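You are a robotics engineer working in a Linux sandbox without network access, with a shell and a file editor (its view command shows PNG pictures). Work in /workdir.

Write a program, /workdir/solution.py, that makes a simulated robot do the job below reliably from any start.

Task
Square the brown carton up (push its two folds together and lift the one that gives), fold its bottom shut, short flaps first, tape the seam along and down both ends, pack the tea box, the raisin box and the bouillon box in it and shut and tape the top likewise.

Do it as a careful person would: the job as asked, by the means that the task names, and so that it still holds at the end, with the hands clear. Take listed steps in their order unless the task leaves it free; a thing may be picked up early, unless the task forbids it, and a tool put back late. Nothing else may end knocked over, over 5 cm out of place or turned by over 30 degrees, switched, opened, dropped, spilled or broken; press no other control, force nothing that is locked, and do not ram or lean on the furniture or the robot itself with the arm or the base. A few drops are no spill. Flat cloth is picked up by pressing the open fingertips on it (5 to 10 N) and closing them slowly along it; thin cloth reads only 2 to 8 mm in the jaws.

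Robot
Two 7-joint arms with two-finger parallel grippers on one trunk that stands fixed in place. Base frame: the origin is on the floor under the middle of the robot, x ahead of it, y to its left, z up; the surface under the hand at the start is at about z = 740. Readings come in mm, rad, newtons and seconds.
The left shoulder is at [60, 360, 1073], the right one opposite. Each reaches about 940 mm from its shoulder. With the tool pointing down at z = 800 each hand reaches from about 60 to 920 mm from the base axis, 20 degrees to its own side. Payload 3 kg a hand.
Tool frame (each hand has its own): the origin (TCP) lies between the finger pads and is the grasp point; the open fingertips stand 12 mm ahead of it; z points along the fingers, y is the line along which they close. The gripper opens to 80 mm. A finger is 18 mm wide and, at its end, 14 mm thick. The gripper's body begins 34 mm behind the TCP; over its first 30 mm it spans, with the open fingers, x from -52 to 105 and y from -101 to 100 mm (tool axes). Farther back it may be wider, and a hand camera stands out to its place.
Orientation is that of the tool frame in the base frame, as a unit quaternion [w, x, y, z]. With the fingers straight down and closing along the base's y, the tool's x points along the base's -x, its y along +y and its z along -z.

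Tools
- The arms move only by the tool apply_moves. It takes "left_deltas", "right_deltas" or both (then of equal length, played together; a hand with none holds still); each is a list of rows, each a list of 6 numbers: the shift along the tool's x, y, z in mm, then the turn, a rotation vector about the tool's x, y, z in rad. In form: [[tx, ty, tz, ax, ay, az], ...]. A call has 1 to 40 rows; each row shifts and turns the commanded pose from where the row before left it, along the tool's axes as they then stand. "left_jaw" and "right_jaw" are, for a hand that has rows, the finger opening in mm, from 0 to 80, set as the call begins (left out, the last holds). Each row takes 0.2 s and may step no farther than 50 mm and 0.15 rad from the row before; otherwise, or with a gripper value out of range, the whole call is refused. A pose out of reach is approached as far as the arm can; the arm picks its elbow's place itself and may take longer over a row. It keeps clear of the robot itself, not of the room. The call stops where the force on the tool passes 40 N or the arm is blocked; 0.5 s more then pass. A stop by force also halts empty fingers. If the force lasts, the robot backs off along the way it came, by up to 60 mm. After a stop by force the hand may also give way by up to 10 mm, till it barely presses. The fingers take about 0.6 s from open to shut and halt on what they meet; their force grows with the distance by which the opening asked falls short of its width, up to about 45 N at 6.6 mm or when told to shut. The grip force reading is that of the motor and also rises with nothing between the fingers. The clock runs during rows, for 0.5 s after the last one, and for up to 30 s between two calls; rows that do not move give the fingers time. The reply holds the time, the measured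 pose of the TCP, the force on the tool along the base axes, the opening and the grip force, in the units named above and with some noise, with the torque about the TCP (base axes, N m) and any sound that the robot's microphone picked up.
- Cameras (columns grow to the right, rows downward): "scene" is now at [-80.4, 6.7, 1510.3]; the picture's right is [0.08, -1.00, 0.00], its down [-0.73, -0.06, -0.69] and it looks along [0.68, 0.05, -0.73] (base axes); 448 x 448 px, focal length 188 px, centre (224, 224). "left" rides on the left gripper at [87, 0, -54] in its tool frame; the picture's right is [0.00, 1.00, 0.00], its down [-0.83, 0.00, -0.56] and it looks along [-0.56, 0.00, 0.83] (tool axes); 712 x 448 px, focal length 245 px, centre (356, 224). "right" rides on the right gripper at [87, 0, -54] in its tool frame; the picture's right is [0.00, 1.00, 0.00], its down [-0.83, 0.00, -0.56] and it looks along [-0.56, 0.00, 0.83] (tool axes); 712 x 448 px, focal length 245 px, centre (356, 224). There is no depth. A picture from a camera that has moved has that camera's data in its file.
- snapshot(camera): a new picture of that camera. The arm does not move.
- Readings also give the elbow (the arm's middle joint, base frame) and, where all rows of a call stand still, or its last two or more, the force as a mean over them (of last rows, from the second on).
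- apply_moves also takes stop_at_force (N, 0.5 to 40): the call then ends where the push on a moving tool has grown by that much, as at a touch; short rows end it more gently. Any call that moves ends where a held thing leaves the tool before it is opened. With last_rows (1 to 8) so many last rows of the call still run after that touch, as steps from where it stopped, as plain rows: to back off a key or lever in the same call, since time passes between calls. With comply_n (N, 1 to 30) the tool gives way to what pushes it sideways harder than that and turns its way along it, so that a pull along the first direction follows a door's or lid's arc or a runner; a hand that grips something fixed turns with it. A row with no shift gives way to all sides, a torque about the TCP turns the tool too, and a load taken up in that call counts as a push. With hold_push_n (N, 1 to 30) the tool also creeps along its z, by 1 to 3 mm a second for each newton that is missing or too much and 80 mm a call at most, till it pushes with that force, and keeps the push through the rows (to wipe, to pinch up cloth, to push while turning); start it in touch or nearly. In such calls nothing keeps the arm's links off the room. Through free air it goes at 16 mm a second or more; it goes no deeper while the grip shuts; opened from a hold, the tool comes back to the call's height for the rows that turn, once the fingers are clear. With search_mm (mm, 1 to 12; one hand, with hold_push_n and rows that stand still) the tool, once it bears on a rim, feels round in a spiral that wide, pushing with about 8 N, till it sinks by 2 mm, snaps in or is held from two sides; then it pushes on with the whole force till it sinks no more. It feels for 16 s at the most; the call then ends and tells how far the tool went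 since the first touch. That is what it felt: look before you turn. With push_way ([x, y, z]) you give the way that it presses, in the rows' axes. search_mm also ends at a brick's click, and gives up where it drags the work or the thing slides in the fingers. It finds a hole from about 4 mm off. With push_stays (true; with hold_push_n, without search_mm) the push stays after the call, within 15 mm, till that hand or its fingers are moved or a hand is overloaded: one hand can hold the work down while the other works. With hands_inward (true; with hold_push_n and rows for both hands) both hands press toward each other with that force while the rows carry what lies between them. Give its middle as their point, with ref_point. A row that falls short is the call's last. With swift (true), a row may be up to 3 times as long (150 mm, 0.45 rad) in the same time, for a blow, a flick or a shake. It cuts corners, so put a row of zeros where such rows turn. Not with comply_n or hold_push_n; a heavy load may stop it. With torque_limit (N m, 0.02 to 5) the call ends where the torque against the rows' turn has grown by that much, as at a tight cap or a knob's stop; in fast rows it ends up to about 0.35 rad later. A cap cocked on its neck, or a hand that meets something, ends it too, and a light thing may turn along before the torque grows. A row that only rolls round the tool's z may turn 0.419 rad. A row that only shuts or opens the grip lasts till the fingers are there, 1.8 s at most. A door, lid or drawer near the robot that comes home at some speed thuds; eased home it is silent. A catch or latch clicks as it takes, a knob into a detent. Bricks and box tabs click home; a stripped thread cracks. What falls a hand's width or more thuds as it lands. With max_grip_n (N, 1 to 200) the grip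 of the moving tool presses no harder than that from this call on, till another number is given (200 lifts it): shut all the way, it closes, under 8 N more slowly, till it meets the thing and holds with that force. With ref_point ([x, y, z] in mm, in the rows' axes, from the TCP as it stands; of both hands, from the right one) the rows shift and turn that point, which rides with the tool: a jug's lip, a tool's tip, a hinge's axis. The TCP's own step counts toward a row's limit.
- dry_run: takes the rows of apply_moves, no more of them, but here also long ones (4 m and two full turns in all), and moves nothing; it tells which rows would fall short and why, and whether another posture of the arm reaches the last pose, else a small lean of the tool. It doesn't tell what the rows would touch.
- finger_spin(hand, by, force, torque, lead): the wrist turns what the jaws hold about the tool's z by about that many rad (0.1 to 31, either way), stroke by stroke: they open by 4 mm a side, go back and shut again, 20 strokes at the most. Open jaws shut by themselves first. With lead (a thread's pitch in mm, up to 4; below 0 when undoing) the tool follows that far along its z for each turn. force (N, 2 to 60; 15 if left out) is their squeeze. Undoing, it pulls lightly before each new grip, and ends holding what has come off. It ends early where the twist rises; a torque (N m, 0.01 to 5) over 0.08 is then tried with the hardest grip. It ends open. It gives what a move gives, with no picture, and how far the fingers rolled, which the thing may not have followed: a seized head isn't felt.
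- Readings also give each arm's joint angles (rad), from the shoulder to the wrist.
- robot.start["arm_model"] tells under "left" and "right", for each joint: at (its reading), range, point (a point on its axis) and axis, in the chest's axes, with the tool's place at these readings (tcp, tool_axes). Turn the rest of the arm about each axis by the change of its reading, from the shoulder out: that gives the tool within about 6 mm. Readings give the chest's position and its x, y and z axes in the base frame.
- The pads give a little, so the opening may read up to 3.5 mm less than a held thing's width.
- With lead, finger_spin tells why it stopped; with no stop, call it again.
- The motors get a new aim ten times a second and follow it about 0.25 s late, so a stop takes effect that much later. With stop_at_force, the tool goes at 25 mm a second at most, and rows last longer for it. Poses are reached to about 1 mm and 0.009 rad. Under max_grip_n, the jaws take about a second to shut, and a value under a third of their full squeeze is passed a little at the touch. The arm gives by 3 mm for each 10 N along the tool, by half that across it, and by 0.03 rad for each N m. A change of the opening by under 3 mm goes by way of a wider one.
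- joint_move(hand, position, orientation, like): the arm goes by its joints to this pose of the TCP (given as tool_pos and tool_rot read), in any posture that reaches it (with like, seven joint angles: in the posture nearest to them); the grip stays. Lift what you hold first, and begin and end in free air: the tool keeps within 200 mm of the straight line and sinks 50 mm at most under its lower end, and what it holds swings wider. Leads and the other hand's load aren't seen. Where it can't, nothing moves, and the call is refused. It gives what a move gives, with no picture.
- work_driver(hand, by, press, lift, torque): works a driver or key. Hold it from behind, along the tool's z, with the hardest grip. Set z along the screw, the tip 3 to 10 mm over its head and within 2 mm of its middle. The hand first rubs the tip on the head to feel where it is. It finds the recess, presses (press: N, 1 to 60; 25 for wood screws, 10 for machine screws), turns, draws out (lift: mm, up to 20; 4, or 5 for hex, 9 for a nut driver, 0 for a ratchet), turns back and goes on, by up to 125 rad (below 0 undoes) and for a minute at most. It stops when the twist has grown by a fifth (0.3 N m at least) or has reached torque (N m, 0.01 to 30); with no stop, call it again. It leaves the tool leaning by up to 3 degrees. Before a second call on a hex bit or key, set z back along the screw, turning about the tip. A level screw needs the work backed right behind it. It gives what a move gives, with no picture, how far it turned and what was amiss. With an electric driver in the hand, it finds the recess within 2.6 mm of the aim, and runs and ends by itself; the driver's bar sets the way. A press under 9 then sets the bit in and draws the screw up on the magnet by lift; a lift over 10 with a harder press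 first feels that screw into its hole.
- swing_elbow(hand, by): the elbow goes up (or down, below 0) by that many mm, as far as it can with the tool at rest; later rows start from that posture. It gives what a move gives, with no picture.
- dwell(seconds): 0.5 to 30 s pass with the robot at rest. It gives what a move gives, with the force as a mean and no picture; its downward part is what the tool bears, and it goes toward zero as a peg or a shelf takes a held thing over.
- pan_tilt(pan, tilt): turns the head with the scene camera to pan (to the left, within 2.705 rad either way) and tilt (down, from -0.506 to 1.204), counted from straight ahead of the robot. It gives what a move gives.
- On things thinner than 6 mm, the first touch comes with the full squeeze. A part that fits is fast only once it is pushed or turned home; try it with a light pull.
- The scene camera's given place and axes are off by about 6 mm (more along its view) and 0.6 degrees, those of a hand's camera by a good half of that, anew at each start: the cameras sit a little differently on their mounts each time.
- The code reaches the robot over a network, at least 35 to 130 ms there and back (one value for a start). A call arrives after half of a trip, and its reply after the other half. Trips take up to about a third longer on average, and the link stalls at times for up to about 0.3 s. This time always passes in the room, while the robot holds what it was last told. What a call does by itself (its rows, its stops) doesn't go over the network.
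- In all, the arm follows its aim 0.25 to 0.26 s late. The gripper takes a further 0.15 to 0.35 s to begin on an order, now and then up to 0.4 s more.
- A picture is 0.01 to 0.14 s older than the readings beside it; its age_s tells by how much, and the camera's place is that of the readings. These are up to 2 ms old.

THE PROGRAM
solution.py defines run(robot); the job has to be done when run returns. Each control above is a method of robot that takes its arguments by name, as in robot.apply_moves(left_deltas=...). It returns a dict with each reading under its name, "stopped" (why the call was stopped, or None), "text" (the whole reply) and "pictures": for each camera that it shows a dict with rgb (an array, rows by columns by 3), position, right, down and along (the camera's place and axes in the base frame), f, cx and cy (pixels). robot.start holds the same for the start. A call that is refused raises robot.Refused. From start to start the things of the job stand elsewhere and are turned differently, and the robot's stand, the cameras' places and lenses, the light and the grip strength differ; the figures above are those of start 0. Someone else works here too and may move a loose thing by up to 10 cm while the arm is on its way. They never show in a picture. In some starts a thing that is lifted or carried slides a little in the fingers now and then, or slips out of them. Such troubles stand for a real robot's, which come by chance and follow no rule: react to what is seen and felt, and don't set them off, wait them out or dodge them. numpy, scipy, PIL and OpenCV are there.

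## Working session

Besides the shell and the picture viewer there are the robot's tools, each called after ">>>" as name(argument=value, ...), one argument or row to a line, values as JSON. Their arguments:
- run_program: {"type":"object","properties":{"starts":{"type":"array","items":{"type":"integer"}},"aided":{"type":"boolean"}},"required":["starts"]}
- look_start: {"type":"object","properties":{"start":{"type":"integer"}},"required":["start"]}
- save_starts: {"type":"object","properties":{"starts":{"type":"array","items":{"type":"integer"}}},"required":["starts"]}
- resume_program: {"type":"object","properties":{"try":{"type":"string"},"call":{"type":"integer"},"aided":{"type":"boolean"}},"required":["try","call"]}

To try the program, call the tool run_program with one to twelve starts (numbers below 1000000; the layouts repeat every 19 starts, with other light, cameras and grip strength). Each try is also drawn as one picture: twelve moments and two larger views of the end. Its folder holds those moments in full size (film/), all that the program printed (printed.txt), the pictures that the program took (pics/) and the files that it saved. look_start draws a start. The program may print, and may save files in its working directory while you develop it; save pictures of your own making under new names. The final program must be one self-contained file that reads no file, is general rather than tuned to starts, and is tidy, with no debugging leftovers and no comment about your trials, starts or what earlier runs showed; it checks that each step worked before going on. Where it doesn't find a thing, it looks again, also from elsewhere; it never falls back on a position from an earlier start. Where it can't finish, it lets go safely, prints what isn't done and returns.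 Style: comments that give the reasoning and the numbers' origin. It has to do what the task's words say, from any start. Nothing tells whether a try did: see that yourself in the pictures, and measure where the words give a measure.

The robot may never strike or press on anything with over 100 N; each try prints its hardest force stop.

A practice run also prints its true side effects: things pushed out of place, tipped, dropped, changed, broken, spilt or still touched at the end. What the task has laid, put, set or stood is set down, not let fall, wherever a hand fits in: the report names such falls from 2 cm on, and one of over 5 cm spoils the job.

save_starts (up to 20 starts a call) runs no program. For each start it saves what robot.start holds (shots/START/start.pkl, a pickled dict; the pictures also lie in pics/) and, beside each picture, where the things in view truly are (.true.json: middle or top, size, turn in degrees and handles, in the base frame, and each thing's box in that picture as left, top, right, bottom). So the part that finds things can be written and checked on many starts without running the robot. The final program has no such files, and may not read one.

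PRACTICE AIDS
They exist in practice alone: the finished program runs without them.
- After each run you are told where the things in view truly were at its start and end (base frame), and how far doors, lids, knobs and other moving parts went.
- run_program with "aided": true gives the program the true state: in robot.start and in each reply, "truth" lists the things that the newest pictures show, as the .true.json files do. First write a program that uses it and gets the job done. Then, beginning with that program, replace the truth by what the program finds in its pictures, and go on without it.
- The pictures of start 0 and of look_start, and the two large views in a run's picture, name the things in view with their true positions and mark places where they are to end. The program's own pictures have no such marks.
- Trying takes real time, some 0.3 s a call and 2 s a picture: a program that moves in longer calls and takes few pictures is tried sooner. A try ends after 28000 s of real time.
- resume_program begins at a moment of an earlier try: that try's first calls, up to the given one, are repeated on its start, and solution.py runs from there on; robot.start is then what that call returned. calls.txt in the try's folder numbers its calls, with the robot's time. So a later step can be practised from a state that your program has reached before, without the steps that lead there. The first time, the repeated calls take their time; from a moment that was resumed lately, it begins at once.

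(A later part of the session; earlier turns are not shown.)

>>> run_program(
  starts=[410,411,412,413,414,415,416,417,418,427,422,424],
)

```text
start 410: the program ran to its end; ended at 679 s after 311 calls; force stops 0; side effects: none; picture: runs/108_start410/film.png
truly, at the start (base frame, mm): brown carton middle [687.0, -156.0, 742.0], turned -70.0 degrees; tea box middle [723.0, 234.0, 760.0], turned 23.0 degrees; brown carton inside top [645.0, -171.0, 818.0], turned -70.0 degrees; raisin box middle [677.0, 65.0, 755.0], turned 135.0 degrees; bouillon box middle [847.0, 206.0, 756.0], turned -61.0 degrees; brown carton back bottom flap middle [654.0, -327.0, 751.0], turned to 0.0 degrees (shut 90.0, open 0.0); brown carton back wall middle [737.0, -297.0, 751.0], turned to 178.0 degrees (shut 90.0, open 0.0); brown carton front bottom flap middle [604.0, -185.0, 742.0], turned to 0.0 degrees (shut 90.0, open 0.0); brown carton left bottom flap middle [597.0, -156.0, 748.0], turned to 0.0 degrees (shut 90.0, open 0.0); brown carton left wall middle [677.0, -127.0, 748.0], turned to 2.0 degrees (shut 90.0, open 0.0); brown carton back top flap middle [821.0, -267.0, 751.0], turned to 0.0 degrees (shut 90.0, open 0.0); brown carton front top flap middle [771.0, -126.0, 742.0], turned to 0.0 degrees (shut 90.0, open 0.0); brown carton left top flap middle [757.0, -99.0, 748.0], turned to 0.0 degrees (shut 90.0, open 0.0); red tape gun middle [804.0, -525.0, 769.0], turned 11.0 degrees
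truly, at the end (base frame, mm): brown carton middle [669.0, 51.0, 792.0], turned 0.0 degrees; brown carton front top flap middle [669.0, 13.0, 843.0], turned to 90.3 degrees (shut 90.0, open 0.0); brown carton back top flap middle [676.0, -64.0, 843.0], turned to 90.1 degrees (shut 90.0, open 0.0); brown carton left top flap middle [604.0, -24.0, 839.0], turned to 90.0 degrees (shut 90.0, open 0.0); brown carton back wall middle [676.0, -102.0, 792.0], turned to 92.6 degrees (shut 90.0, open 0.0); brown carton right top flap middle [741.0, -27.0, 839.0], turned to 90.0 degrees (shut 90.0, open 0.0); brown carton left wall middle [566.0, -26.0, 792.0], turned to 87.4 degrees (shut 90.0, open 0.0); brown carton right wall middle [779.0, -25.0, 792.0], turned to 87.4 degrees (shut 90.0, open 0.0)
truly, parts that move: brown carton back bottom flap turns from 90 (shut) to 0 (open) degrees: 0 at the start, -0.9 to 90.3 on the way, 90 at the end; brown carton back wall turns from 90 (shut) to 0 (open) degrees: 178 at the start, 46.4 to 178 on the way, 92.6 at the end; brown carton front bottom flap turns from 90 (shut) to 0 (open) degrees: 0 at the start, -0.9 to 90.3 on the way, 90 at the end; brown carton left bottom flap turns from 90 (shut) to 0 (open) degrees: 0 at the start, 0 to 112.4 on the way, 89.7 at the end; brown carton left wall turns from 90 (shut) to 0 (open) degrees: 2 at the start, 2 to 133.6 on the way, 87.4 at the end; brown carton back top flap turns from 90 (shut) to 0 (open) degrees: 0 at the start, -1 to 90.3 on the way, 90.1 at the end; brown carton front top flap turns from 90 (shut) to 0 (open) degrees: 0 at the start, -127.3 to 90.3 on the way, 90.3 at the end; brown carton left top flap turns from 90 (shut) to 0 (open) degrees: 0 at the start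, -116.2 to 111.7 on the way, 90 at the end
The carton is packed and taped.

start 411: the program ran to its end; ended at 724 s after 349 calls; force stops 0; side effects: none; picture: runs/108_start411/film.png
truly, at the start (base frame, mm): brown carton middle [711.0, -83.0, 742.0], turned -82.0 degrees; tea box middle [690.0, 248.0, 760.0], turned -150.0 degrees; brown carton inside top [667.0, -89.0, 818.0], turned -82.0 degrees; raisin box middle [867.0, 196.0, 755.0], turned 22.0 degrees; bouillon box middle [686.0, 391.0, 756.0], turned -153.0 degrees; brown carton back bottom flap middle [642.0, -243.0, 751.0], turned to 0.0 degrees (shut 90.0, open 0.0); brown carton front bottom flap middle [623.0, -94.0, 742.0], turned to 0.0 degrees (shut 90.0, open 0.0); brown carton left bottom flap middle [623.0, -64.0, 748.0], turned to 0.0 degrees (shut 90.0, open 0.0); brown carton back wall middle [731.0, -231.0, 751.0], turned to 178.0 degrees (shut 90.0, open 0.0); brown carton left wall middle [707.0, -53.0, 748.0], turned to 2.0 degrees (shut 90.0, open 0.0); brown carton back top flap middle [819.0, -220.0, 751.0], turned to 0.0 degrees (shut 90.0, open 0.0); brown carton front top flap middle [799.0, -71.0, 742.0], turned to 0.0 degrees (shut 90.0, open 0.0); brown carton left top flap middle [791.0, -42.0, 748.0], turned to 0.0 degrees (shut 90.0, open 0.0); leaflet middle [1032.0, -139.0, 873.0], turned -93.0 degrees; red tape gun middle [753.0, -503.0, 769.0], turned 10.0 degrees
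truly, at the end (base frame, mm): brown carton middle [639.0, 49.0, 792.0], turned 0.0 degrees; brown carton front top flap middle [639.0, 11.0, 843.0], turned to 90.3 degrees (shut 90.0, open 0.0); brown carton back top flap middle [646.0, -66.0, 843.0], turned to 90.1 degrees (shut 90.0, open 0.0); brown carton left top flap middle [574.0, -26.0, 839.0], turned to 90.0 degrees (shut 90.0, open 0.0); brown carton back wall middle [646.0, -104.0, 792.0], turned to 92.6 degrees (shut 90.0, open 0.0); brown carton right top flap middle [711.0, -29.0, 839.0], turned to 90.0 degrees (shut 90.0, open 0.0); brown carton left wall middle [536.0, -28.0, 792.0], turned to 87.4 degrees (shut 90.0, open 0.0); brown carton right wall middle [750.0, -27.0, 792.0], turned to 87.4 degrees (shut 90.0, open 0.0)
truly, parts that move: brown carton back bottom flap turns from 90 (shut) to 0 (open) degrees: 0 at the start, -0.4 to 90.3 on the way, 90 at the end; brown carton front bottom flap turns from 90 (shut) to 0 (open) degrees: 0 at the start, -0.4 to 90.3 on the way, 90 at the end; brown carton left bottom flap turns from 90 (shut) to 0 (open) degrees: 0 at the start, 0 to 113.8 on the way, 89.7 at the end; brown carton back wall turns from 90 (shut) to 0 (open) degrees: 178 at the start, 46.4 to 178 on the way, 92.6 at the end; brown carton left wall turns from 90 (shut) to 0 (open) degrees: 2 at the start, 2 to 133.6 on the way, 87.4 at the end; brown carton back top flap turns from 90 (shut) to 0 (open) degrees: 0 at the start, -0.8 to 90.3 on the way, 90.1 at the end; brown carton front top flap turns from 90 (shut) to 0 (open) degrees: 0 at the start, -124.4 to 90.3 on the way, 90.3 at the end; brown carton left top flap turns from 90 (shut) to 0 (open) degrees: 0 at the start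, -118 to 116.4 on the way, 90 at the end
Something slipped out of the left hand.
Something slipped out of the left hand.
The carton is packed and taped.

start 412: the program ran to its end; ended at 639 s after 305 calls; force stops 0; side effects: none; picture: runs/108_start412/film.png
truly, at the start (base frame, mm): brown carton middle [720.0, -45.0, 742.0], turned -90.0 degrees; tea box middle [642.0, 246.0, 760.0], turned -97.0 degrees; brown carton inside top [675.0, -45.0, 818.0], turned -90.0 degrees; raisin box middle [784.0, 206.0, 755.0], turned -105.0 degrees; bouillon box middle [813.0, 333.0, 756.0], turned -7.0 degrees; brown carton back bottom flap middle [631.0, -195.0, 751.0], turned to 0.0 degrees (shut 90.0, open 0.0); brown carton right bottom flap middle [635.0, -225.0, 744.0], turned to -0.0 degrees (shut 90.0, open 0.0); brown carton back wall middle [720.0, -195.0, 751.0], turned to 178.0 degrees (shut 90.0, open 0.0); brown carton front bottom flap middle [631.0, -45.0, 742.0], turned to 0.0 degrees (shut 90.0, open 0.0); brown carton back top flap middle [809.0, -195.0, 751.0], turned to 0.0 degrees (shut 90.0, open 0.0); brown carton left bottom flap middle [635.0, -15.0, 748.0], turned to 0.0 degrees (shut 90.0, open 0.0); brown carton left wall middle [720.0, -15.0, 748.0], turned to 2.0 degrees (shut 90.0, open 0.0); red tape gun middle [754.0, -466.0, 769.0], turned 10.0 degrees; brown carton front top flap middle [809.0, -45.0, 742.0], turned to 0.0 degrees (shut 90.0, open 0.0); brown carton left top flap middle [805.0, -15.0, 748.0], turned to 0.0 degrees (shut 90.0, open 0.0)
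truly, at the end (base frame, mm): brown carton middle [640.0, 48.0, 792.0], turned 0.0 degrees; brown carton front top flap middle [640.0, 10.0, 843.0], turned to 90.3 degrees (shut 90.0, open 0.0); brown carton back top flap middle [647.0, -67.0, 843.0], turned to 90.1 degrees (shut 90.0, open 0.0); brown carton left top flap middle [575.0, -27.0, 839.0], turned to 90.0 degrees (shut 90.0, open 0.0); brown carton back wall middle [647.0, -106.0, 792.0], turned to 92.5 degrees (shut 90.0, open 0.0); brown carton right top flap middle [712.0, -30.0, 839.0], turned to 90.0 degrees (shut 90.0, open 0.0); brown carton left wall middle [537.0, -29.0, 792.0], turned to 87.5 degrees (shut 90.0, open 0.0); brown carton right wall middle [750.0, -29.0, 792.0], turned to 87.5 degrees (shut 90.0, open 0.0); red tape gun middle [757.0, -465.0, 769.0], turned 10.0 degrees
truly, parts that move: brown carton back bottom flap turns from 90 (shut) to 0 (open) degrees: 0 at the start, -0.7 to 90.3 on the way, 90 at the end; brown carton right bottom flap turns from 90 (shut) to 0 (open) degrees: -0 at the start, -0 to 113.1 on the way, 89.7 at the end; brown carton back wall turns from 90 (shut) to 0 (open) degrees: 178 at the start, 47 to 178 on the way, 92.5 at the end; brown carton front bottom flap turns from 90 (shut) to 0 (open) degrees: 0 at the start, -0.7 to 90.3 on the way, 90 at the end; brown carton back top flap turns from 90 (shut) to 0 (open) degrees: 0 at the start, -0.8 to 90.3 on the way, 90.1 at the end; brown carton left bottom flap turns from 90 (shut) to 0 (open) degrees: 0 at the start, 0 to 114.4 on the way, 89.7 at the end; brown carton left wall turns from 90 (shut) to 0 (open) degrees: 2 at the start, 2 to 133.1 on the way, 87.5 at the end; brown carton front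 top flap turns from 90 (shut) to 0 (open) degrees: 0 at the start, -126.5 to 90.3 on the way, 90.3 at the end
The carton is packed and taped.

start 413: the program ran to its end; ended at 703 s after 317 calls; force stops 0; side effects: none; picture: runs/108_start413/film.png
truly, at the start (base frame, mm): brown carton middle [764.0, -213.0, 742.0], turned -100.0 degrees; tea box middle [736.0, 12.0, 760.0], turned 100.0 degrees; brown carton inside top [720.0, -206.0, 818.0], turned -100.0 degrees; raisin box middle [875.0, 80.0, 755.0], turned 5.0 degrees; bouillon box middle [754.0, 198.0, 756.0], turned -29.0 degrees; brown carton back bottom flap middle [650.0, -346.0, 751.0], turned to 0.0 degrees (shut 90.0, open 0.0); brown carton right bottom flap middle [649.0, -376.0, 744.0], turned to -0.0 degrees (shut 90.0, open 0.0); brown carton back wall middle [738.0, -361.0, 751.0], turned to 178.0 degrees (shut 90.0, open 0.0); brown carton front bottom flap middle [676.0, -198.0, 742.0], turned to 0.0 degrees (shut 90.0, open 0.0); brown carton left bottom flap middle [685.0, -169.0, 748.0], turned to 0.0 degrees (shut 90.0, open 0.0); brown carton left wall middle [769.0, -184.0, 748.0], turned to 2.0 degrees (shut 90.0, open 0.0); brown carton back top flap middle [825.0, -376.0, 751.0], turned to 0.0 degrees (shut 90.0, open 0.0); brown carton front top flap middle [851.0, -229.0, 742.0], turned to 0.0 degrees (shut 90.0, open 0.0); brown carton left top flap middle [852.0, -198.0, 748.0], turned to 0.0 degrees (shut 90.0, open 0.0)
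truly, at the end (base frame, mm): brown carton middle [669.0, 50.0, 792.0], turned 0.0 degrees; brown carton front top flap middle [669.0, 11.0, 843.0], turned to 90.3 degrees (shut 90.0, open 0.0); brown carton back top flap middle [674.0, -66.0, 843.0], turned to 90.1 degrees (shut 90.0, open 0.0); brown carton left top flap middle [603.0, -26.0, 839.0], turned to 90.0 degrees (shut 90.0, open 0.0); brown carton back wall middle [674.0, -104.0, 792.0], turned to 91.7 degrees (shut 90.0, open 0.0); brown carton right top flap middle [740.0, -28.0, 839.0], turned to 90.0 degrees (shut 90.0, open 0.0); brown carton left wall middle [565.0, -28.0, 792.0], turned to 88.3 degrees (shut 90.0, open 0.0); brown carton right wall middle [778.0, -27.0, 792.0], turned to 88.3 degrees (shut 90.0, open 0.0)
truly, parts that move: brown carton back bottom flap turns from 90 (shut) to 0 (open) degrees: 0 at the start, -0.5 to 90.3 on the way, 90 at the end; brown carton right bottom flap turns from 90 (shut) to 0 (open) degrees: -0 at the start, -0 to 114.9 on the way, 89.7 at the end; brown carton back wall turns from 90 (shut) to 0 (open) degrees: 178 at the start, 48.7 to 178 on the way, 91.7 at the end; brown carton front bottom flap turns from 90 (shut) to 0 (open) degrees: 0 at the start, -0.1 to 90.3 on the way, 90 at the end; brown carton left bottom flap turns from 90 (shut) to 0 (open) degrees: 0 at the start, 0 to 115.6 on the way, 89.7 at the end; brown carton left wall turns from 90 (shut) to 0 (open) degrees: 2 at the start, 2 to 131.3 on the way, 88.3 at the end; brown carton back top flap turns from 90 (shut) to 0 (open) degrees: 0 at the start, -1.2 to 90.3 on the way, 90.1 at the end; brown carton front top flap turns from 90 (shut) to 0 (open) degrees: 0 at the start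, -126.4 to 90.3 on the way, 90.3 at the end
The carton is packed and taped.

start 414: the program ran to its end; ended at 675 s after 313 calls; force stops 0; side effects: none; picture: runs/108_start414/film.png
truly, at the start (base frame, mm): brown carton middle [740.0, -164.0, 742.0], turned -76.0 degrees; tea box middle [621.0, 28.0, 760.0], turned -44.0 degrees; brown carton inside top [696.0, -175.0, 818.0], turned -76.0 degrees; raisin box middle [782.0, 38.0, 755.0], turned 29.0 degrees; bouillon box middle [678.0, 182.0, 756.0], turned 159.0 degrees; brown carton front bottom flap middle [653.0, -185.0, 742.0], turned to 0.0 degrees (shut 90.0, open 0.0); brown carton left bottom flap middle [650.0, -155.0, 748.0], turned to 0.0 degrees (shut 90.0, open 0.0); brown carton back bottom flap middle [690.0, -331.0, 751.0], turned to 0.0 degrees (shut 90.0, open 0.0); brown carton right bottom flap middle [701.0, -359.0, 744.0], turned to -0.0 degrees (shut 90.0, open 0.0); brown carton left wall middle [732.0, -135.0, 748.0], turned to 2.0 degrees (shut 90.0, open 0.0); brown carton back wall middle [776.0, -309.0, 751.0], turned to 178.0 degrees (shut 90.0, open 0.0)
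truly, at the end (base frame, mm): brown carton middle [641.0, 51.0, 792.0], turned 1.0 degrees; brown carton front top flap middle [641.0, 13.0, 843.0], turned to 90.3 degrees (shut 90.0, open 0.0); brown carton back top flap middle [649.0, -64.0, 843.0], turned to 90.1 degrees (shut 90.0, open 0.0); brown carton left top flap middle [576.0, -25.0, 839.0], turned to 90.0 degrees (shut 90.0, open 0.0); brown carton back wall middle [649.0, -102.0, 792.0], turned to 92.6 degrees (shut 90.0, open 0.0); brown carton right top flap middle [714.0, -26.0, 839.0], turned to 90.0 degrees (shut 90.0, open 0.0); brown carton left wall middle [538.0, -27.0, 792.0], turned to 87.4 degrees (shut 90.0, open 0.0); brown carton right wall middle [752.0, -24.0, 792.0], turned to 87.4 degrees (shut 90.0, open 0.0)
truly, parts that move: brown carton front bottom flap turns from 90 (shut) to 0 (open) degrees: 0 at the start, -1 to 90.3 on the way, 90 at the end; brown carton left bottom flap turns from 90 (shut) to 0 (open) degrees: 0 at the start, 0 to 114.6 on the way, 89.7 at the end; brown carton back bottom flap turns from 90 (shut) to 0 (open) degrees: 0 at the start, -0.9 to 90.3 on the way, 90 at the end; brown carton right bottom flap turns from 90 (shut) to 0 (open) degrees: -0 at the start, -0 to 113.2 on the way, 89.7 at the end; brown carton left wall turns from 90 (shut) to 0 (open) degrees: 2 at the start, 2 to 131.6 on the way, 87.4 at the end; brown carton back wall turns from 90 (shut) to 0 (open) degrees: 178 at the start, 48.4 to 178 on the way, 92.6 at the end; brown carton back top flap turns from 90 (shut) to 0 (open) degrees: 0 at the start, -0.5 to 90.3 on the way, 90.1 at the end; brown carton front top flap turns from 90 (shut) to 0 (open) degrees: 0 at the start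, -125.3 to 90.3 on the way, 90.3 at the end
The carton is packed and taped.

start 415: the program ran to its end; ended at 665 s after 317 calls; force stops 0; side effects: none; picture: runs/108_start415/film.png
truly, at the start (base frame, mm): brown carton middle [739.0, -147.0, 742.0], turned -128.0 degrees; tea box middle [664.0, 102.0, 760.0], turned 87.0 degrees; brown carton inside top [704.0, -119.0, 818.0], turned -128.0 degrees; raisin box middle [790.0, 109.0, 755.0], turned 85.0 degrees; bouillon box middle [839.0, 234.0, 756.0], turned -127.0 degrees; brown carton right bottom flap middle [561.0, -235.0, 744.0], turned to -0.0 degrees (shut 90.0, open 0.0); brown carton back bottom flap middle [576.0, -209.0, 751.0], turned to 0.0 degrees (shut 90.0, open 0.0); brown carton back wall middle [646.0, -264.0, 751.0], turned to 178.0 degrees (shut 90.0, open 0.0); brown carton back top flap middle [715.0, -320.0, 751.0], turned to 0.0 degrees (shut 90.0, open 0.0); brown carton front bottom flap middle [670.0, -92.0, 742.0], turned to 0.0 degrees (shut 90.0, open 0.0); brown carton left bottom flap middle [692.0, -70.0, 748.0], turned to 0.0 degrees (shut 90.0, open 0.0); brown carton left wall middle [758.0, -123.0, 748.0], turned to 2.0 degrees (shut 90.0, open 0.0); brown carton front top flap middle [809.0, -202.0, 742.0], turned to 0.0 degrees (shut 90.0, open 0.0); red tape gun middle [792.0, -471.0, 769.0], turned 14.0 degrees
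truly, at the end (base frame, mm): brown carton middle [641.0, 50.0, 792.0], turned 0.0 degrees; brown carton front top flap middle [641.0, 12.0, 843.0], turned to 90.3 degrees (shut 90.0, open 0.0); brown carton back top flap middle [648.0, -65.0, 843.0], turned to 90.1 degrees (shut 90.0, open 0.0); brown carton left top flap middle [576.0, -26.0, 839.0], turned to 90.0 degrees (shut 90.0, open 0.0); brown carton back wall middle [648.0, -103.0, 792.0], turned to 92.6 degrees (shut 90.0, open 0.0); brown carton right top flap middle [713.0, -28.0, 839.0], turned to 90.0 degrees (shut 90.0, open 0.0); brown carton left wall middle [538.0, -28.0, 792.0], turned to 87.4 degrees (shut 90.0, open 0.0); brown carton right wall middle [752.0, -26.0, 792.0], turned to 87.4 degrees (shut 90.0, open 0.0)
truly, parts that move: brown carton right bottom flap turns from 90 (shut) to 0 (open) degrees: -0 at the start, -0 to 114.3 on the way, 89.7 at the end; brown carton back bottom flap turns from 90 (shut) to 0 (open) degrees: 0 at the start, -0.4 to 90.3 on the way, 90 at the end; brown carton back wall turns from 90 (shut) to 0 (open) degrees: 178 at the start, 46.6 to 178 on the way, 92.6 at the end; brown carton back top flap turns from 90 (shut) to 0 (open) degrees: 0 at the start, -0.8 to 90.3 on the way, 90.1 at the end; brown carton front bottom flap turns from 90 (shut) to 0 (open) degrees: 0 at the start, -0.5 to 90.3 on the way, 90 at the end; brown carton left bottom flap turns from 90 (shut) to 0 (open) degrees: 0 at the start, 0 to 114.2 on the way, 89.7 at the end; brown carton left wall turns from 90 (shut) to 0 (open) degrees: 2 at the start, 2 to 133.5 on the way, 87.4 at the end; brown carton front top flap turns from 90 (shut) to 0 (open) degrees: 0 at the start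, -125.9 to 90.3 on the way, 90.3 at the end
The carton is packed and taped.

start 416: the program ran to its end; ended at 658 s after 314 calls; force stops 0; side effects: none; picture: runs/108_start416/film.png
truly, at the start (base frame, mm): brown carton middle [667.0, -263.0, 742.0], turned -97.0 degrees; tea box middle [613.0, 157.0, 760.0], turned -96.0 degrees; brown carton inside top [623.0, -258.0, 818.0], turned -97.0 degrees; raisin box middle [728.0, 136.0, 755.0], turned 50.0 degrees; bouillon box middle [596.0, -52.0, 756.0], turned 36.0 degrees; brown carton back bottom flap middle [560.0, -400.0, 751.0], turned to 0.0 degrees (shut 90.0, open 0.0); brown carton right bottom flap middle [560.0, -431.0, 744.0], turned to -0.0 degrees (shut 90.0, open 0.0); brown carton back wall middle [648.0, -412.0, 751.0], turned to 178.0 degrees (shut 90.0, open 0.0); brown carton front bottom flap middle [579.0, -252.0, 742.0], turned to 0.0 degrees (shut 90.0, open 0.0); brown carton left bottom flap middle [587.0, -222.0, 748.0], turned to 0.0 degrees (shut 90.0, open 0.0); brown carton back top flap middle [736.0, -423.0, 751.0], turned to 0.0 degrees (shut 90.0, open 0.0); brown carton left wall middle [671.0, -233.0, 748.0], turned to 2.0 degrees (shut 90.0, open 0.0); brown carton front top flap middle [756.0, -275.0, 742.0], turned to 0.0 degrees (shut 90.0, open 0.0); brown carton left top flap middle [756.0, -244.0, 748.0], turned to 0.0 degrees (shut 90.0, open 0.0); red tape gun middle [738.0, -613.0, 769.0], turned -9.0 degrees
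truly, at the end (base frame, mm): brown carton middle [642.0, 52.0, 792.0], turned 1.0 degrees; brown carton front top flap middle [642.0, 13.0, 843.0], turned to 90.3 degrees (shut 90.0, open 0.0); brown carton back top flap middle [650.0, -64.0, 843.0], turned to 90.1 degrees (shut 90.0, open 0.0); brown carton left top flap middle [577.0, -24.0, 839.0], turned to 90.0 degrees (shut 90.0, open 0.0); brown carton back wall middle [650.0, -102.0, 792.0], turned to 92.6 degrees (shut 90.0, open 0.0); brown carton right top flap middle [715.0, -26.0, 839.0], turned to 90.0 degrees (shut 90.0, open 0.0); brown carton left wall middle [539.0, -26.0, 792.0], turned to 87.4 degrees (shut 90.0, open 0.0); brown carton right wall middle [753.0, -24.0, 792.0], turned to 87.4 degrees (shut 90.0, open 0.0)
truly, parts that move: brown carton back bottom flap turns from 90 (shut) to 0 (open) degrees: 0 at the start, -1.1 to 90.3 on the way, 90 at the end; brown carton right bottom flap turns from 90 (shut) to 0 (open) degrees: -0 at the start, -0 to 113.7 on the way, 89.7 at the end; brown carton back wall turns from 90 (shut) to 0 (open) degrees: 178 at the start, 49.2 to 178 on the way, 92.6 at the end; brown carton front bottom flap turns from 90 (shut) to 0 (open) degrees: 0 at the start, -1.3 to 90.3 on the way, 90 at the end; brown carton left bottom flap turns from 90 (shut) to 0 (open) degrees: 0 at the start, 0 to 113.2 on the way, 89.7 at the end; brown carton back top flap turns from 90 (shut) to 0 (open) degrees: 0 at the start, -1 to 90.3 on the way, 90.1 at the end; brown carton left wall turns from 90 (shut) to 0 (open) degrees: 2 at the start, 2 to 130.8 on the way, 87.4 at the end; brown carton front top flap turns from 90 (shut) to 0 (open) degrees: 0 at the start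, -126.1 to 90.3 on the way, 90.3 at the end
The carton is packed and taped.

start 417: the program ran to its end; ended at 713 s after 324 calls; force stops 0; side effects: none; picture: runs/108_start417/film.png
truly, at the start (base frame, mm): brown carton middle [727.0, -218.0, 742.0], turned -88.0 degrees; tea box middle [663.0, 27.0, 760.0], turned 178.0 degrees; brown carton inside top [682.0, -220.0, 818.0], turned -88.0 degrees; raisin box middle [834.0, 49.0, 755.0], turned -6.0 degrees; bouillon box middle [707.0, 115.0, 756.0], turned 171.0 degrees; brown carton back bottom flap middle [644.0, -372.0, 751.0], turned to 0.0 degrees (shut 90.0, open 0.0); brown carton right bottom flap middle [649.0, -401.0, 744.0], turned to -0.0 degrees (shut 90.0, open 0.0); brown carton front bottom flap middle [638.0, -222.0, 742.0], turned to 0.0 degrees (shut 90.0, open 0.0); brown carton left bottom flap middle [641.0, -191.0, 748.0], turned to 0.0 degrees (shut 90.0, open 0.0); brown carton back wall middle [733.0, -368.0, 751.0], turned to 178.0 degrees (shut 90.0, open 0.0); brown carton left wall middle [726.0, -188.0, 748.0], turned to 2.0 degrees (shut 90.0, open 0.0)
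truly, at the end (base frame, mm): brown carton middle [669.0, 51.0, 792.0], turned 0.0 degrees; brown carton front top flap middle [669.0, 12.0, 843.0], turned to 90.3 degrees (shut 90.0, open 0.0); brown carton back top flap middle [676.0, -65.0, 843.0], turned to 90.1 degrees (shut 90.0, open 0.0); brown carton left top flap middle [604.0, -25.0, 839.0], turned to 90.0 degrees (shut 90.0, open 0.0); brown carton back wall middle [676.0, -103.0, 792.0], turned to 92.6 degrees (shut 90.0, open 0.0); brown carton right top flap middle [741.0, -28.0, 839.0], turned to 90.0 degrees (shut 90.0, open 0.0); brown carton left wall middle [566.0, -26.0, 792.0], turned to 87.4 degrees (shut 90.0, open 0.0); brown carton right wall middle [779.0, -26.0, 792.0], turned to 87.4 degrees (shut 90.0, open 0.0)
truly, parts that move: brown carton back bottom flap turns from 90 (shut) to 0 (open) degrees: 0 at the start, -0.8 to 90.3 on the way, 90 at the end; brown carton right bottom flap turns from 90 (shut) to 0 (open) degrees: -0 at the start, -0 to 112.7 on the way, 89.7 at the end; brown carton front bottom flap turns from 90 (shut) to 0 (open) degrees: 0 at the start, -1.3 to 90.3 on the way, 90 at the end; brown carton left bottom flap turns from 90 (shut) to 0 (open) degrees: 0 at the start, 0 to 113.6 on the way, 89.7 at the end; brown carton back wall turns from 90 (shut) to 0 (open) degrees: 178 at the start, 46.9 to 178 on the way, 92.6 at the end; brown carton left wall turns from 90 (shut) to 0 (open) degrees: 2 at the start, 2 to 133.1 on the way, 87.4 at the end; brown carton back top flap turns from 90 (shut) to 0 (open) degrees: 0 at the start, -0.8 to 90.3 on the way, 90.1 at the end; brown carton front top flap turns from 90 (shut) to 0 (open) degrees: 0 at the start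, -126.6 to 90.3 on the way, 90.3 at the end
Something slipped out of the left hand.
The carton is packed and taped.

start 418: the program ran to its end; ended at 752 s after 348 calls; force stops 0; side effects: none; picture: runs/108_start418/film.png
truly, at the start (base frame, mm): brown carton middle [747.0, -211.0, 742.0], turned -86.0 degrees; tea box middle [683.0, 53.0, 760.0], turned -179.0 degrees; brown carton inside top [703.0, -215.0, 818.0], turned -86.0 degrees; raisin box middle [811.0, -19.0, 755.0], turned 80.0 degrees; bouillon box middle [698.0, 194.0, 756.0], turned -52.0 degrees; brown carton back bottom flap middle [670.0, -368.0, 751.0], turned to 0.0 degrees (shut 90.0, open 0.0); brown carton front bottom flap middle [659.0, -218.0, 742.0], turned to 0.0 degrees (shut 90.0, open 0.0); brown carton left bottom flap middle [660.0, -188.0, 748.0], turned to 0.0 degrees (shut 90.0, open 0.0); brown carton back wall middle [759.0, -361.0, 751.0], turned to 178.0 degrees (shut 90.0, open 0.0); brown carton left wall middle [745.0, -181.0, 748.0], turned to 2.0 degrees (shut 90.0, open 0.0); brown carton back top flap middle [847.0, -354.0, 751.0], turned to 0.0 degrees (shut 90.0, open 0.0)
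truly, at the end (base frame, mm): brown carton middle [638.0, 48.0, 792.0], turned 1.0 degrees; brown carton front top flap middle [638.0, 10.0, 843.0], turned to 90.3 degrees (shut 90.0, open 0.0); brown carton back top flap middle [645.0, -67.0, 843.0], turned to 90.1 degrees (shut 90.0, open 0.0); brown carton left top flap middle [573.0, -28.0, 839.0], turned to 90.0 degrees (shut 90.0, open 0.0); brown carton back wall middle [646.0, -105.0, 792.0], turned to 92.5 degrees (shut 90.0, open 0.0); brown carton right top flap middle [710.0, -29.0, 839.0], turned to 90.0 degrees (shut 90.0, open 0.0); brown carton left wall middle [535.0, -30.0, 792.0], turned to 87.5 degrees (shut 90.0, open 0.0); brown carton right wall middle [749.0, -27.0, 792.0], turned to 87.5 degrees (shut 90.0, open 0.0)
truly, parts that move: brown carton back bottom flap turns from 90 (shut) to 0 (open) degrees: 0 at the start, -0.5 to 90.3 on the way, 90 at the end; brown carton front bottom flap turns from 90 (shut) to 0 (open) degrees: 0 at the start, -0.6 to 90.3 on the way, 90 at the end; brown carton left bottom flap turns from 90 (shut) to 0 (open) degrees: 0 at the start, 0 to 115.1 on the way, 89.7 at the end; brown carton back wall turns from 90 (shut) to 0 (open) degrees: 178 at the start, 46.4 to 178 on the way, 92.5 at the end; brown carton left wall turns from 90 (shut) to 0 (open) degrees: 2 at the start, 2 to 133.6 on the way, 87.5 at the end; brown carton back top flap turns from 90 (shut) to 0 (open) degrees: 0 at the start, -0.5 to 90.3 on the way, 90.1 at the end; brown carton front top flap turns from 90 (shut) to 0 (open) degrees: 0 at the start, -126.3 to 90.3 on the way, 90.3 at the end; brown carton left top flap turns from 90 (shut) to 0 (open) degrees: 0 at the start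, -118 to 113.2 on the way, 90 at the end
Something slipped out of the right hand.
The carton is packed and taped.

start 427: the program ran to its end; ended at 718 s after 324 calls; force stops 0; side effects: none; picture: runs/108_start427/film.png
truly, at the start (base frame, mm): tea box middle [590.0, -45.0, 760.0], turned -165.0 degrees; brown carton inside top [797.0, -231.0, 818.0], turned -172.0 degrees; raisin box middle [793.0, -64.0, 755.0], turned -75.0 degrees; bouillon box middle [754.0, 132.0, 756.0], turned 164.0 degrees; brown carton right wall middle [625.0, -301.0, 744.0], turned to 2.0 degrees (shut 90.0, open 0.0); brown carton right top flap middle [637.0, -385.0, 744.0], turned to -0.0 degrees (shut 90.0, open 0.0); brown carton back wall middle [655.0, -296.0, 751.0], turned to 178.0 degrees (shut 90.0, open 0.0); brown carton back top flap middle [668.0, -384.0, 751.0], turned to 0.0 degrees (shut 90.0, open 0.0); brown carton right bottom flap middle [613.0, -217.0, 744.0], turned to -0.0 degrees (shut 90.0, open 0.0); brown carton back bottom flap middle [642.0, -209.0, 751.0], turned to 0.0 degrees (shut 90.0, open 0.0); brown carton front top flap middle [816.0, -363.0, 742.0], turned to 0.0 degrees (shut 90.0, open 0.0); brown carton front bottom flap middle [791.0, -187.0, 742.0], turned to 0.0 degrees (shut 90.0, open 0.0); brown carton left wall middle [833.0, -271.0, 748.0], turned to 2.0 degrees (shut 90.0, open 0.0); brown carton left top flap middle [845.0, -355.0, 748.0], turned to 0.0 degrees (shut 90.0, open 0.0); brown carton left bottom flap middle [821.0, -187.0, 748.0], turned to 0.0 degrees (shut 90.0, open 0.0)
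truly, at the end (base frame, mm): brown carton middle [640.0, 52.0, 792.0], turned 0.0 degrees; brown carton front top flap middle [640.0, 14.0, 843.0], turned to 90.3 degrees (shut 90.0, open 0.0); brown carton back top flap middle [647.0, -63.0, 843.0], turned to 90.1 degrees (shut 90.0, open 0.0); brown carton left top flap middle [575.0, -23.0, 839.0], turned to 90.0 degrees (shut 90.0, open 0.0); brown carton back wall middle [647.0, -102.0, 792.0], turned to 92.6 degrees (shut 90.0, open 0.0); brown carton right top flap middle [712.0, -26.0, 839.0], turned to 90.0 degrees (shut 90.0, open 0.0); brown carton left wall middle [536.0, -25.0, 792.0], turned to 87.4 degrees (shut 90.0, open 0.0); brown carton right wall middle [750.0, -25.0, 792.0], turned to 87.4 degrees (shut 90.0, open 0.0)
truly, parts that move: brown carton right wall turns from 90 (shut) to 0 (open) degrees: 2 at the start, 2 to 133.4 on the way, 87.4 at the end; brown carton right top flap turns from 90 (shut) to 0 (open) degrees: -0 at the start, -118.9 to 112.6 on the way, 90 at the end; brown carton back wall turns from 90 (shut) to 0 (open) degrees: 178 at the start, 46.6 to 178 on the way, 92.6 at the end; brown carton back top flap turns from 90 (shut) to 0 (open) degrees: 0 at the start, -0.8 to 90.3 on the way, 90.1 at the end; brown carton right bottom flap turns from 90 (shut) to 0 (open) degrees: -0 at the start, -0 to 115.4 on the way, 89.7 at the end; brown carton back bottom flap turns from 90 (shut) to 0 (open) degrees: 0 at the start, -0.6 to 90.3 on the way, 90 at the end; brown carton front top flap turns from 90 (shut) to 0 (open) degrees: 0 at the start, -126.8 to 90.3 on the way, 90.3 at the end; brown carton front bottom flap turns from 90 (shut) to 0 (open) degrees: 0 at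 the start, -0.8 to 90.3 on the way, 90 at the end
The carton is packed and taped.

start 422: the program ran to its end; ended at 691 s after 313 calls; force stops 0; side effects: none; picture: runs/108_start422/film.png
truly, at the start (base frame, mm): brown carton middle [748.0, -197.0, 742.0], turned -114.0 degrees; tea box middle [828.0, 200.0, 760.0], turned 73.0 degrees; brown carton inside top [707.0, -179.0, 818.0], turned -114.0 degrees; raisin box middle [820.0, 20.0, 755.0], turned 123.0 degrees; bouillon box middle [609.0, 25.0, 756.0], turned 47.0 degrees; brown carton back bottom flap middle [607.0, -299.0, 751.0], turned to 0.0 degrees (shut 90.0, open 0.0); brown carton right bottom flap middle [599.0, -328.0, 744.0], turned to -0.0 degrees (shut 90.0, open 0.0); brown carton back wall middle [688.0, -334.0, 751.0], turned to 178.0 degrees (shut 90.0, open 0.0); brown carton front bottom flap middle [667.0, -161.0, 742.0], turned to 0.0 degrees (shut 90.0, open 0.0); brown carton left bottom flap middle [682.0, -135.0, 748.0], turned to 0.0 degrees (shut 90.0, open 0.0); brown carton left wall middle [760.0, -169.0, 748.0], turned to 2.0 degrees (shut 90.0, open 0.0); brown carton back top flap middle [770.0, -369.0, 751.0], turned to 0.0 degrees (shut 90.0, open 0.0); brown carton front top flap middle [830.0, -232.0, 742.0], turned to 0.0 degrees (shut 90.0, open 0.0); brown carton left top flap middle [838.0, -203.0, 748.0], turned to 0.0 degrees (shut 90.0, open 0.0)
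truly, at the end (base frame, mm): brown carton middle [642.0, 49.0, 792.0], turned 1.0 degrees; brown carton front top flap middle [642.0, 11.0, 843.0], turned to 90.3 degrees (shut 90.0, open 0.0); brown carton back top flap middle [650.0, -66.0, 843.0], turned to 90.1 degrees (shut 90.0, open 0.0); brown carton left top flap middle [577.0, -26.0, 839.0], turned to 90.0 degrees (shut 90.0, open 0.0); brown carton back wall middle [650.0, -104.0, 792.0], turned to 92.6 degrees (shut 90.0, open 0.0); brown carton right top flap middle [715.0, -28.0, 839.0], turned to 90.0 degrees (shut 90.0, open 0.0); brown carton left wall middle [539.0, -29.0, 792.0], turned to 87.4 degrees (shut 90.0, open 0.0); brown carton right wall middle [753.0, -26.0, 792.0], turned to 87.4 degrees (shut 90.0, open 0.0)
truly, parts that move: brown carton back bottom flap turns from 90 (shut) to 0 (open) degrees: 0 at the start, -0.9 to 90.3 on the way, 90 at the end; brown carton right bottom flap turns from 90 (shut) to 0 (open) degrees: -0 at the start, -0 to 113.9 on the way, 89.7 at the end; brown carton back wall turns from 90 (shut) to 0 (open) degrees: 178 at the start, 46.2 to 178 on the way, 92.6 at the end; brown carton front bottom flap turns from 90 (shut) to 0 (open) degrees: 0 at the start, -1.1 to 90.3 on the way, 90 at the end; brown carton left bottom flap turns from 90 (shut) to 0 (open) degrees: 0 at the start, 0 to 111.8 on the way, 89.7 at the end; brown carton left wall turns from 90 (shut) to 0 (open) degrees: 2 at the start, 2 to 133.8 on the way, 87.4 at the end; brown carton back top flap turns from 90 (shut) to 0 (open) degrees: 0 at the start, -0.8 to 90.3 on the way, 90.1 at the end; brown carton front top flap turns from 90 (shut) to 0 (open) degrees: 0 at the start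, -126.1 to 90.3 on the way, 90.3 at the end
The carton is packed and taped.

start 424: the program ran to its end; ended at 822 s after 351 calls; force stops 0; side effects: none; picture: runs/108_start424/film.png
truly, at the start (base frame, mm): brown carton middle [665.0, -10.0, 742.0], turned -94.0 degrees; tea box middle [907.0, 113.0, 760.0], turned -10.0 degrees; brown carton inside top [620.0, -6.0, 818.0], turned -94.0 degrees; raisin box middle [873.0, 258.0, 755.0], turned 142.0 degrees; bouillon box middle [665.0, 231.0, 756.0], turned 61.0 degrees; brown carton back wall middle [653.0, -159.0, 751.0], turned to 178.0 degrees (shut 90.0, open 0.0); brown carton back bottom flap middle [565.0, -152.0, 751.0], turned to 0.0 degrees (shut 90.0, open 0.0); brown carton back top flap middle [742.0, -166.0, 751.0], turned to 0.0 degrees (shut 90.0, open 0.0); brown carton left wall middle [667.0, 20.0, 748.0], turned to 2.0 degrees (shut 90.0, open 0.0); brown carton front bottom flap middle [576.0, -3.0, 742.0], turned to 0.0 degrees (shut 90.0, open 0.0); brown carton front top flap middle [753.0, -17.0, 742.0], turned to 0.0 degrees (shut 90.0, open 0.0); brown carton left bottom flap middle [582.0, 27.0, 748.0], turned to 0.0 degrees (shut 90.0, open 0.0); brown carton left top flap middle [752.0, 14.0, 748.0], turned to 0.0 degrees (shut 90.0, open 0.0); red tape gun middle [775.0, -449.0, 769.0], turned 34.0 degrees
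truly, at the end (base frame, mm): brown carton middle [641.0, 49.0, 792.0], turned 0.0 degrees; brown carton front top flap middle [641.0, 11.0, 843.0], turned to 90.3 degrees (shut 90.0, open 0.0); brown carton back top flap middle [647.0, -66.0, 843.0], turned to 90.2 degrees (shut 90.0, open 0.0); brown carton left top flap middle [575.0, -26.0, 839.0], turned to 90.0 degrees (shut 90.0, open 0.0); brown carton back wall middle [647.0, -104.0, 792.0], turned to 92.6 degrees (shut 90.0, open 0.0); brown carton right top flap middle [713.0, -29.0, 839.0], turned to 90.0 degrees (shut 90.0, open 0.0); brown carton left wall middle [537.0, -28.0, 792.0], turned to 87.4 degrees (shut 90.0, open 0.0); brown carton right wall middle [751.0, -27.0, 792.0], turned to 87.4 degrees (shut 90.0, open 0.0); red tape gun middle [778.0, -445.0, 769.0], turned 34.0 degrees
truly, parts that move: brown carton back wall turns from 90 (shut) to 0 (open) degrees: 178 at the start, 48.8 to 178 on the way, 92.6 at the end; brown carton back bottom flap turns from 90 (shut) to 0 (open) degrees: 0 at the start, -0.7 to 90.3 on the way, 90 at the end; brown carton back top flap turns from 90 (shut) to 0 (open) degrees: 0 at the start, -1.2 to 90.3 on the way, 90.2 at the end; brown carton left wall turns from 90 (shut) to 0 (open) degrees: 2 at the start, 2 to 131.2 on the way, 87.4 at the end; brown carton front bottom flap turns from 90 (shut) to 0 (open) degrees: 0 at the start, -0.8 to 90.3 on the way, 90 at the end; brown carton front top flap turns from 90 (shut) to 0 (open) degrees: 0 at the start, -127.3 to 90.3 on the way, 90.3 at the end; brown carton left bottom flap turns from 90 (shut) to 0 (open) degrees: 0 at the start, 0 to 113.8 on the way, 89.7 at the end; brown carton left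 top flap turns from 90 (shut) to 0 (open) degrees: 0 at the start, -117.5 to 112.9 on the way, 90 at the end
Something slipped out of the right hand.
The carton is packed and taped.
```

```bash
cd /workdir && python3 dev/verify.py v runs/108_start41[0-5] && python3 dev/verify.py w runs/108_start41[6-8] runs/108_start42* && cmp solution.py /tmp/final_v3.py && cmp solution.py runs/108_start410/solution.py && echo same && grep -n "open(\|truth\|pickle\|imwrite" solution.py
```

```text
same
```

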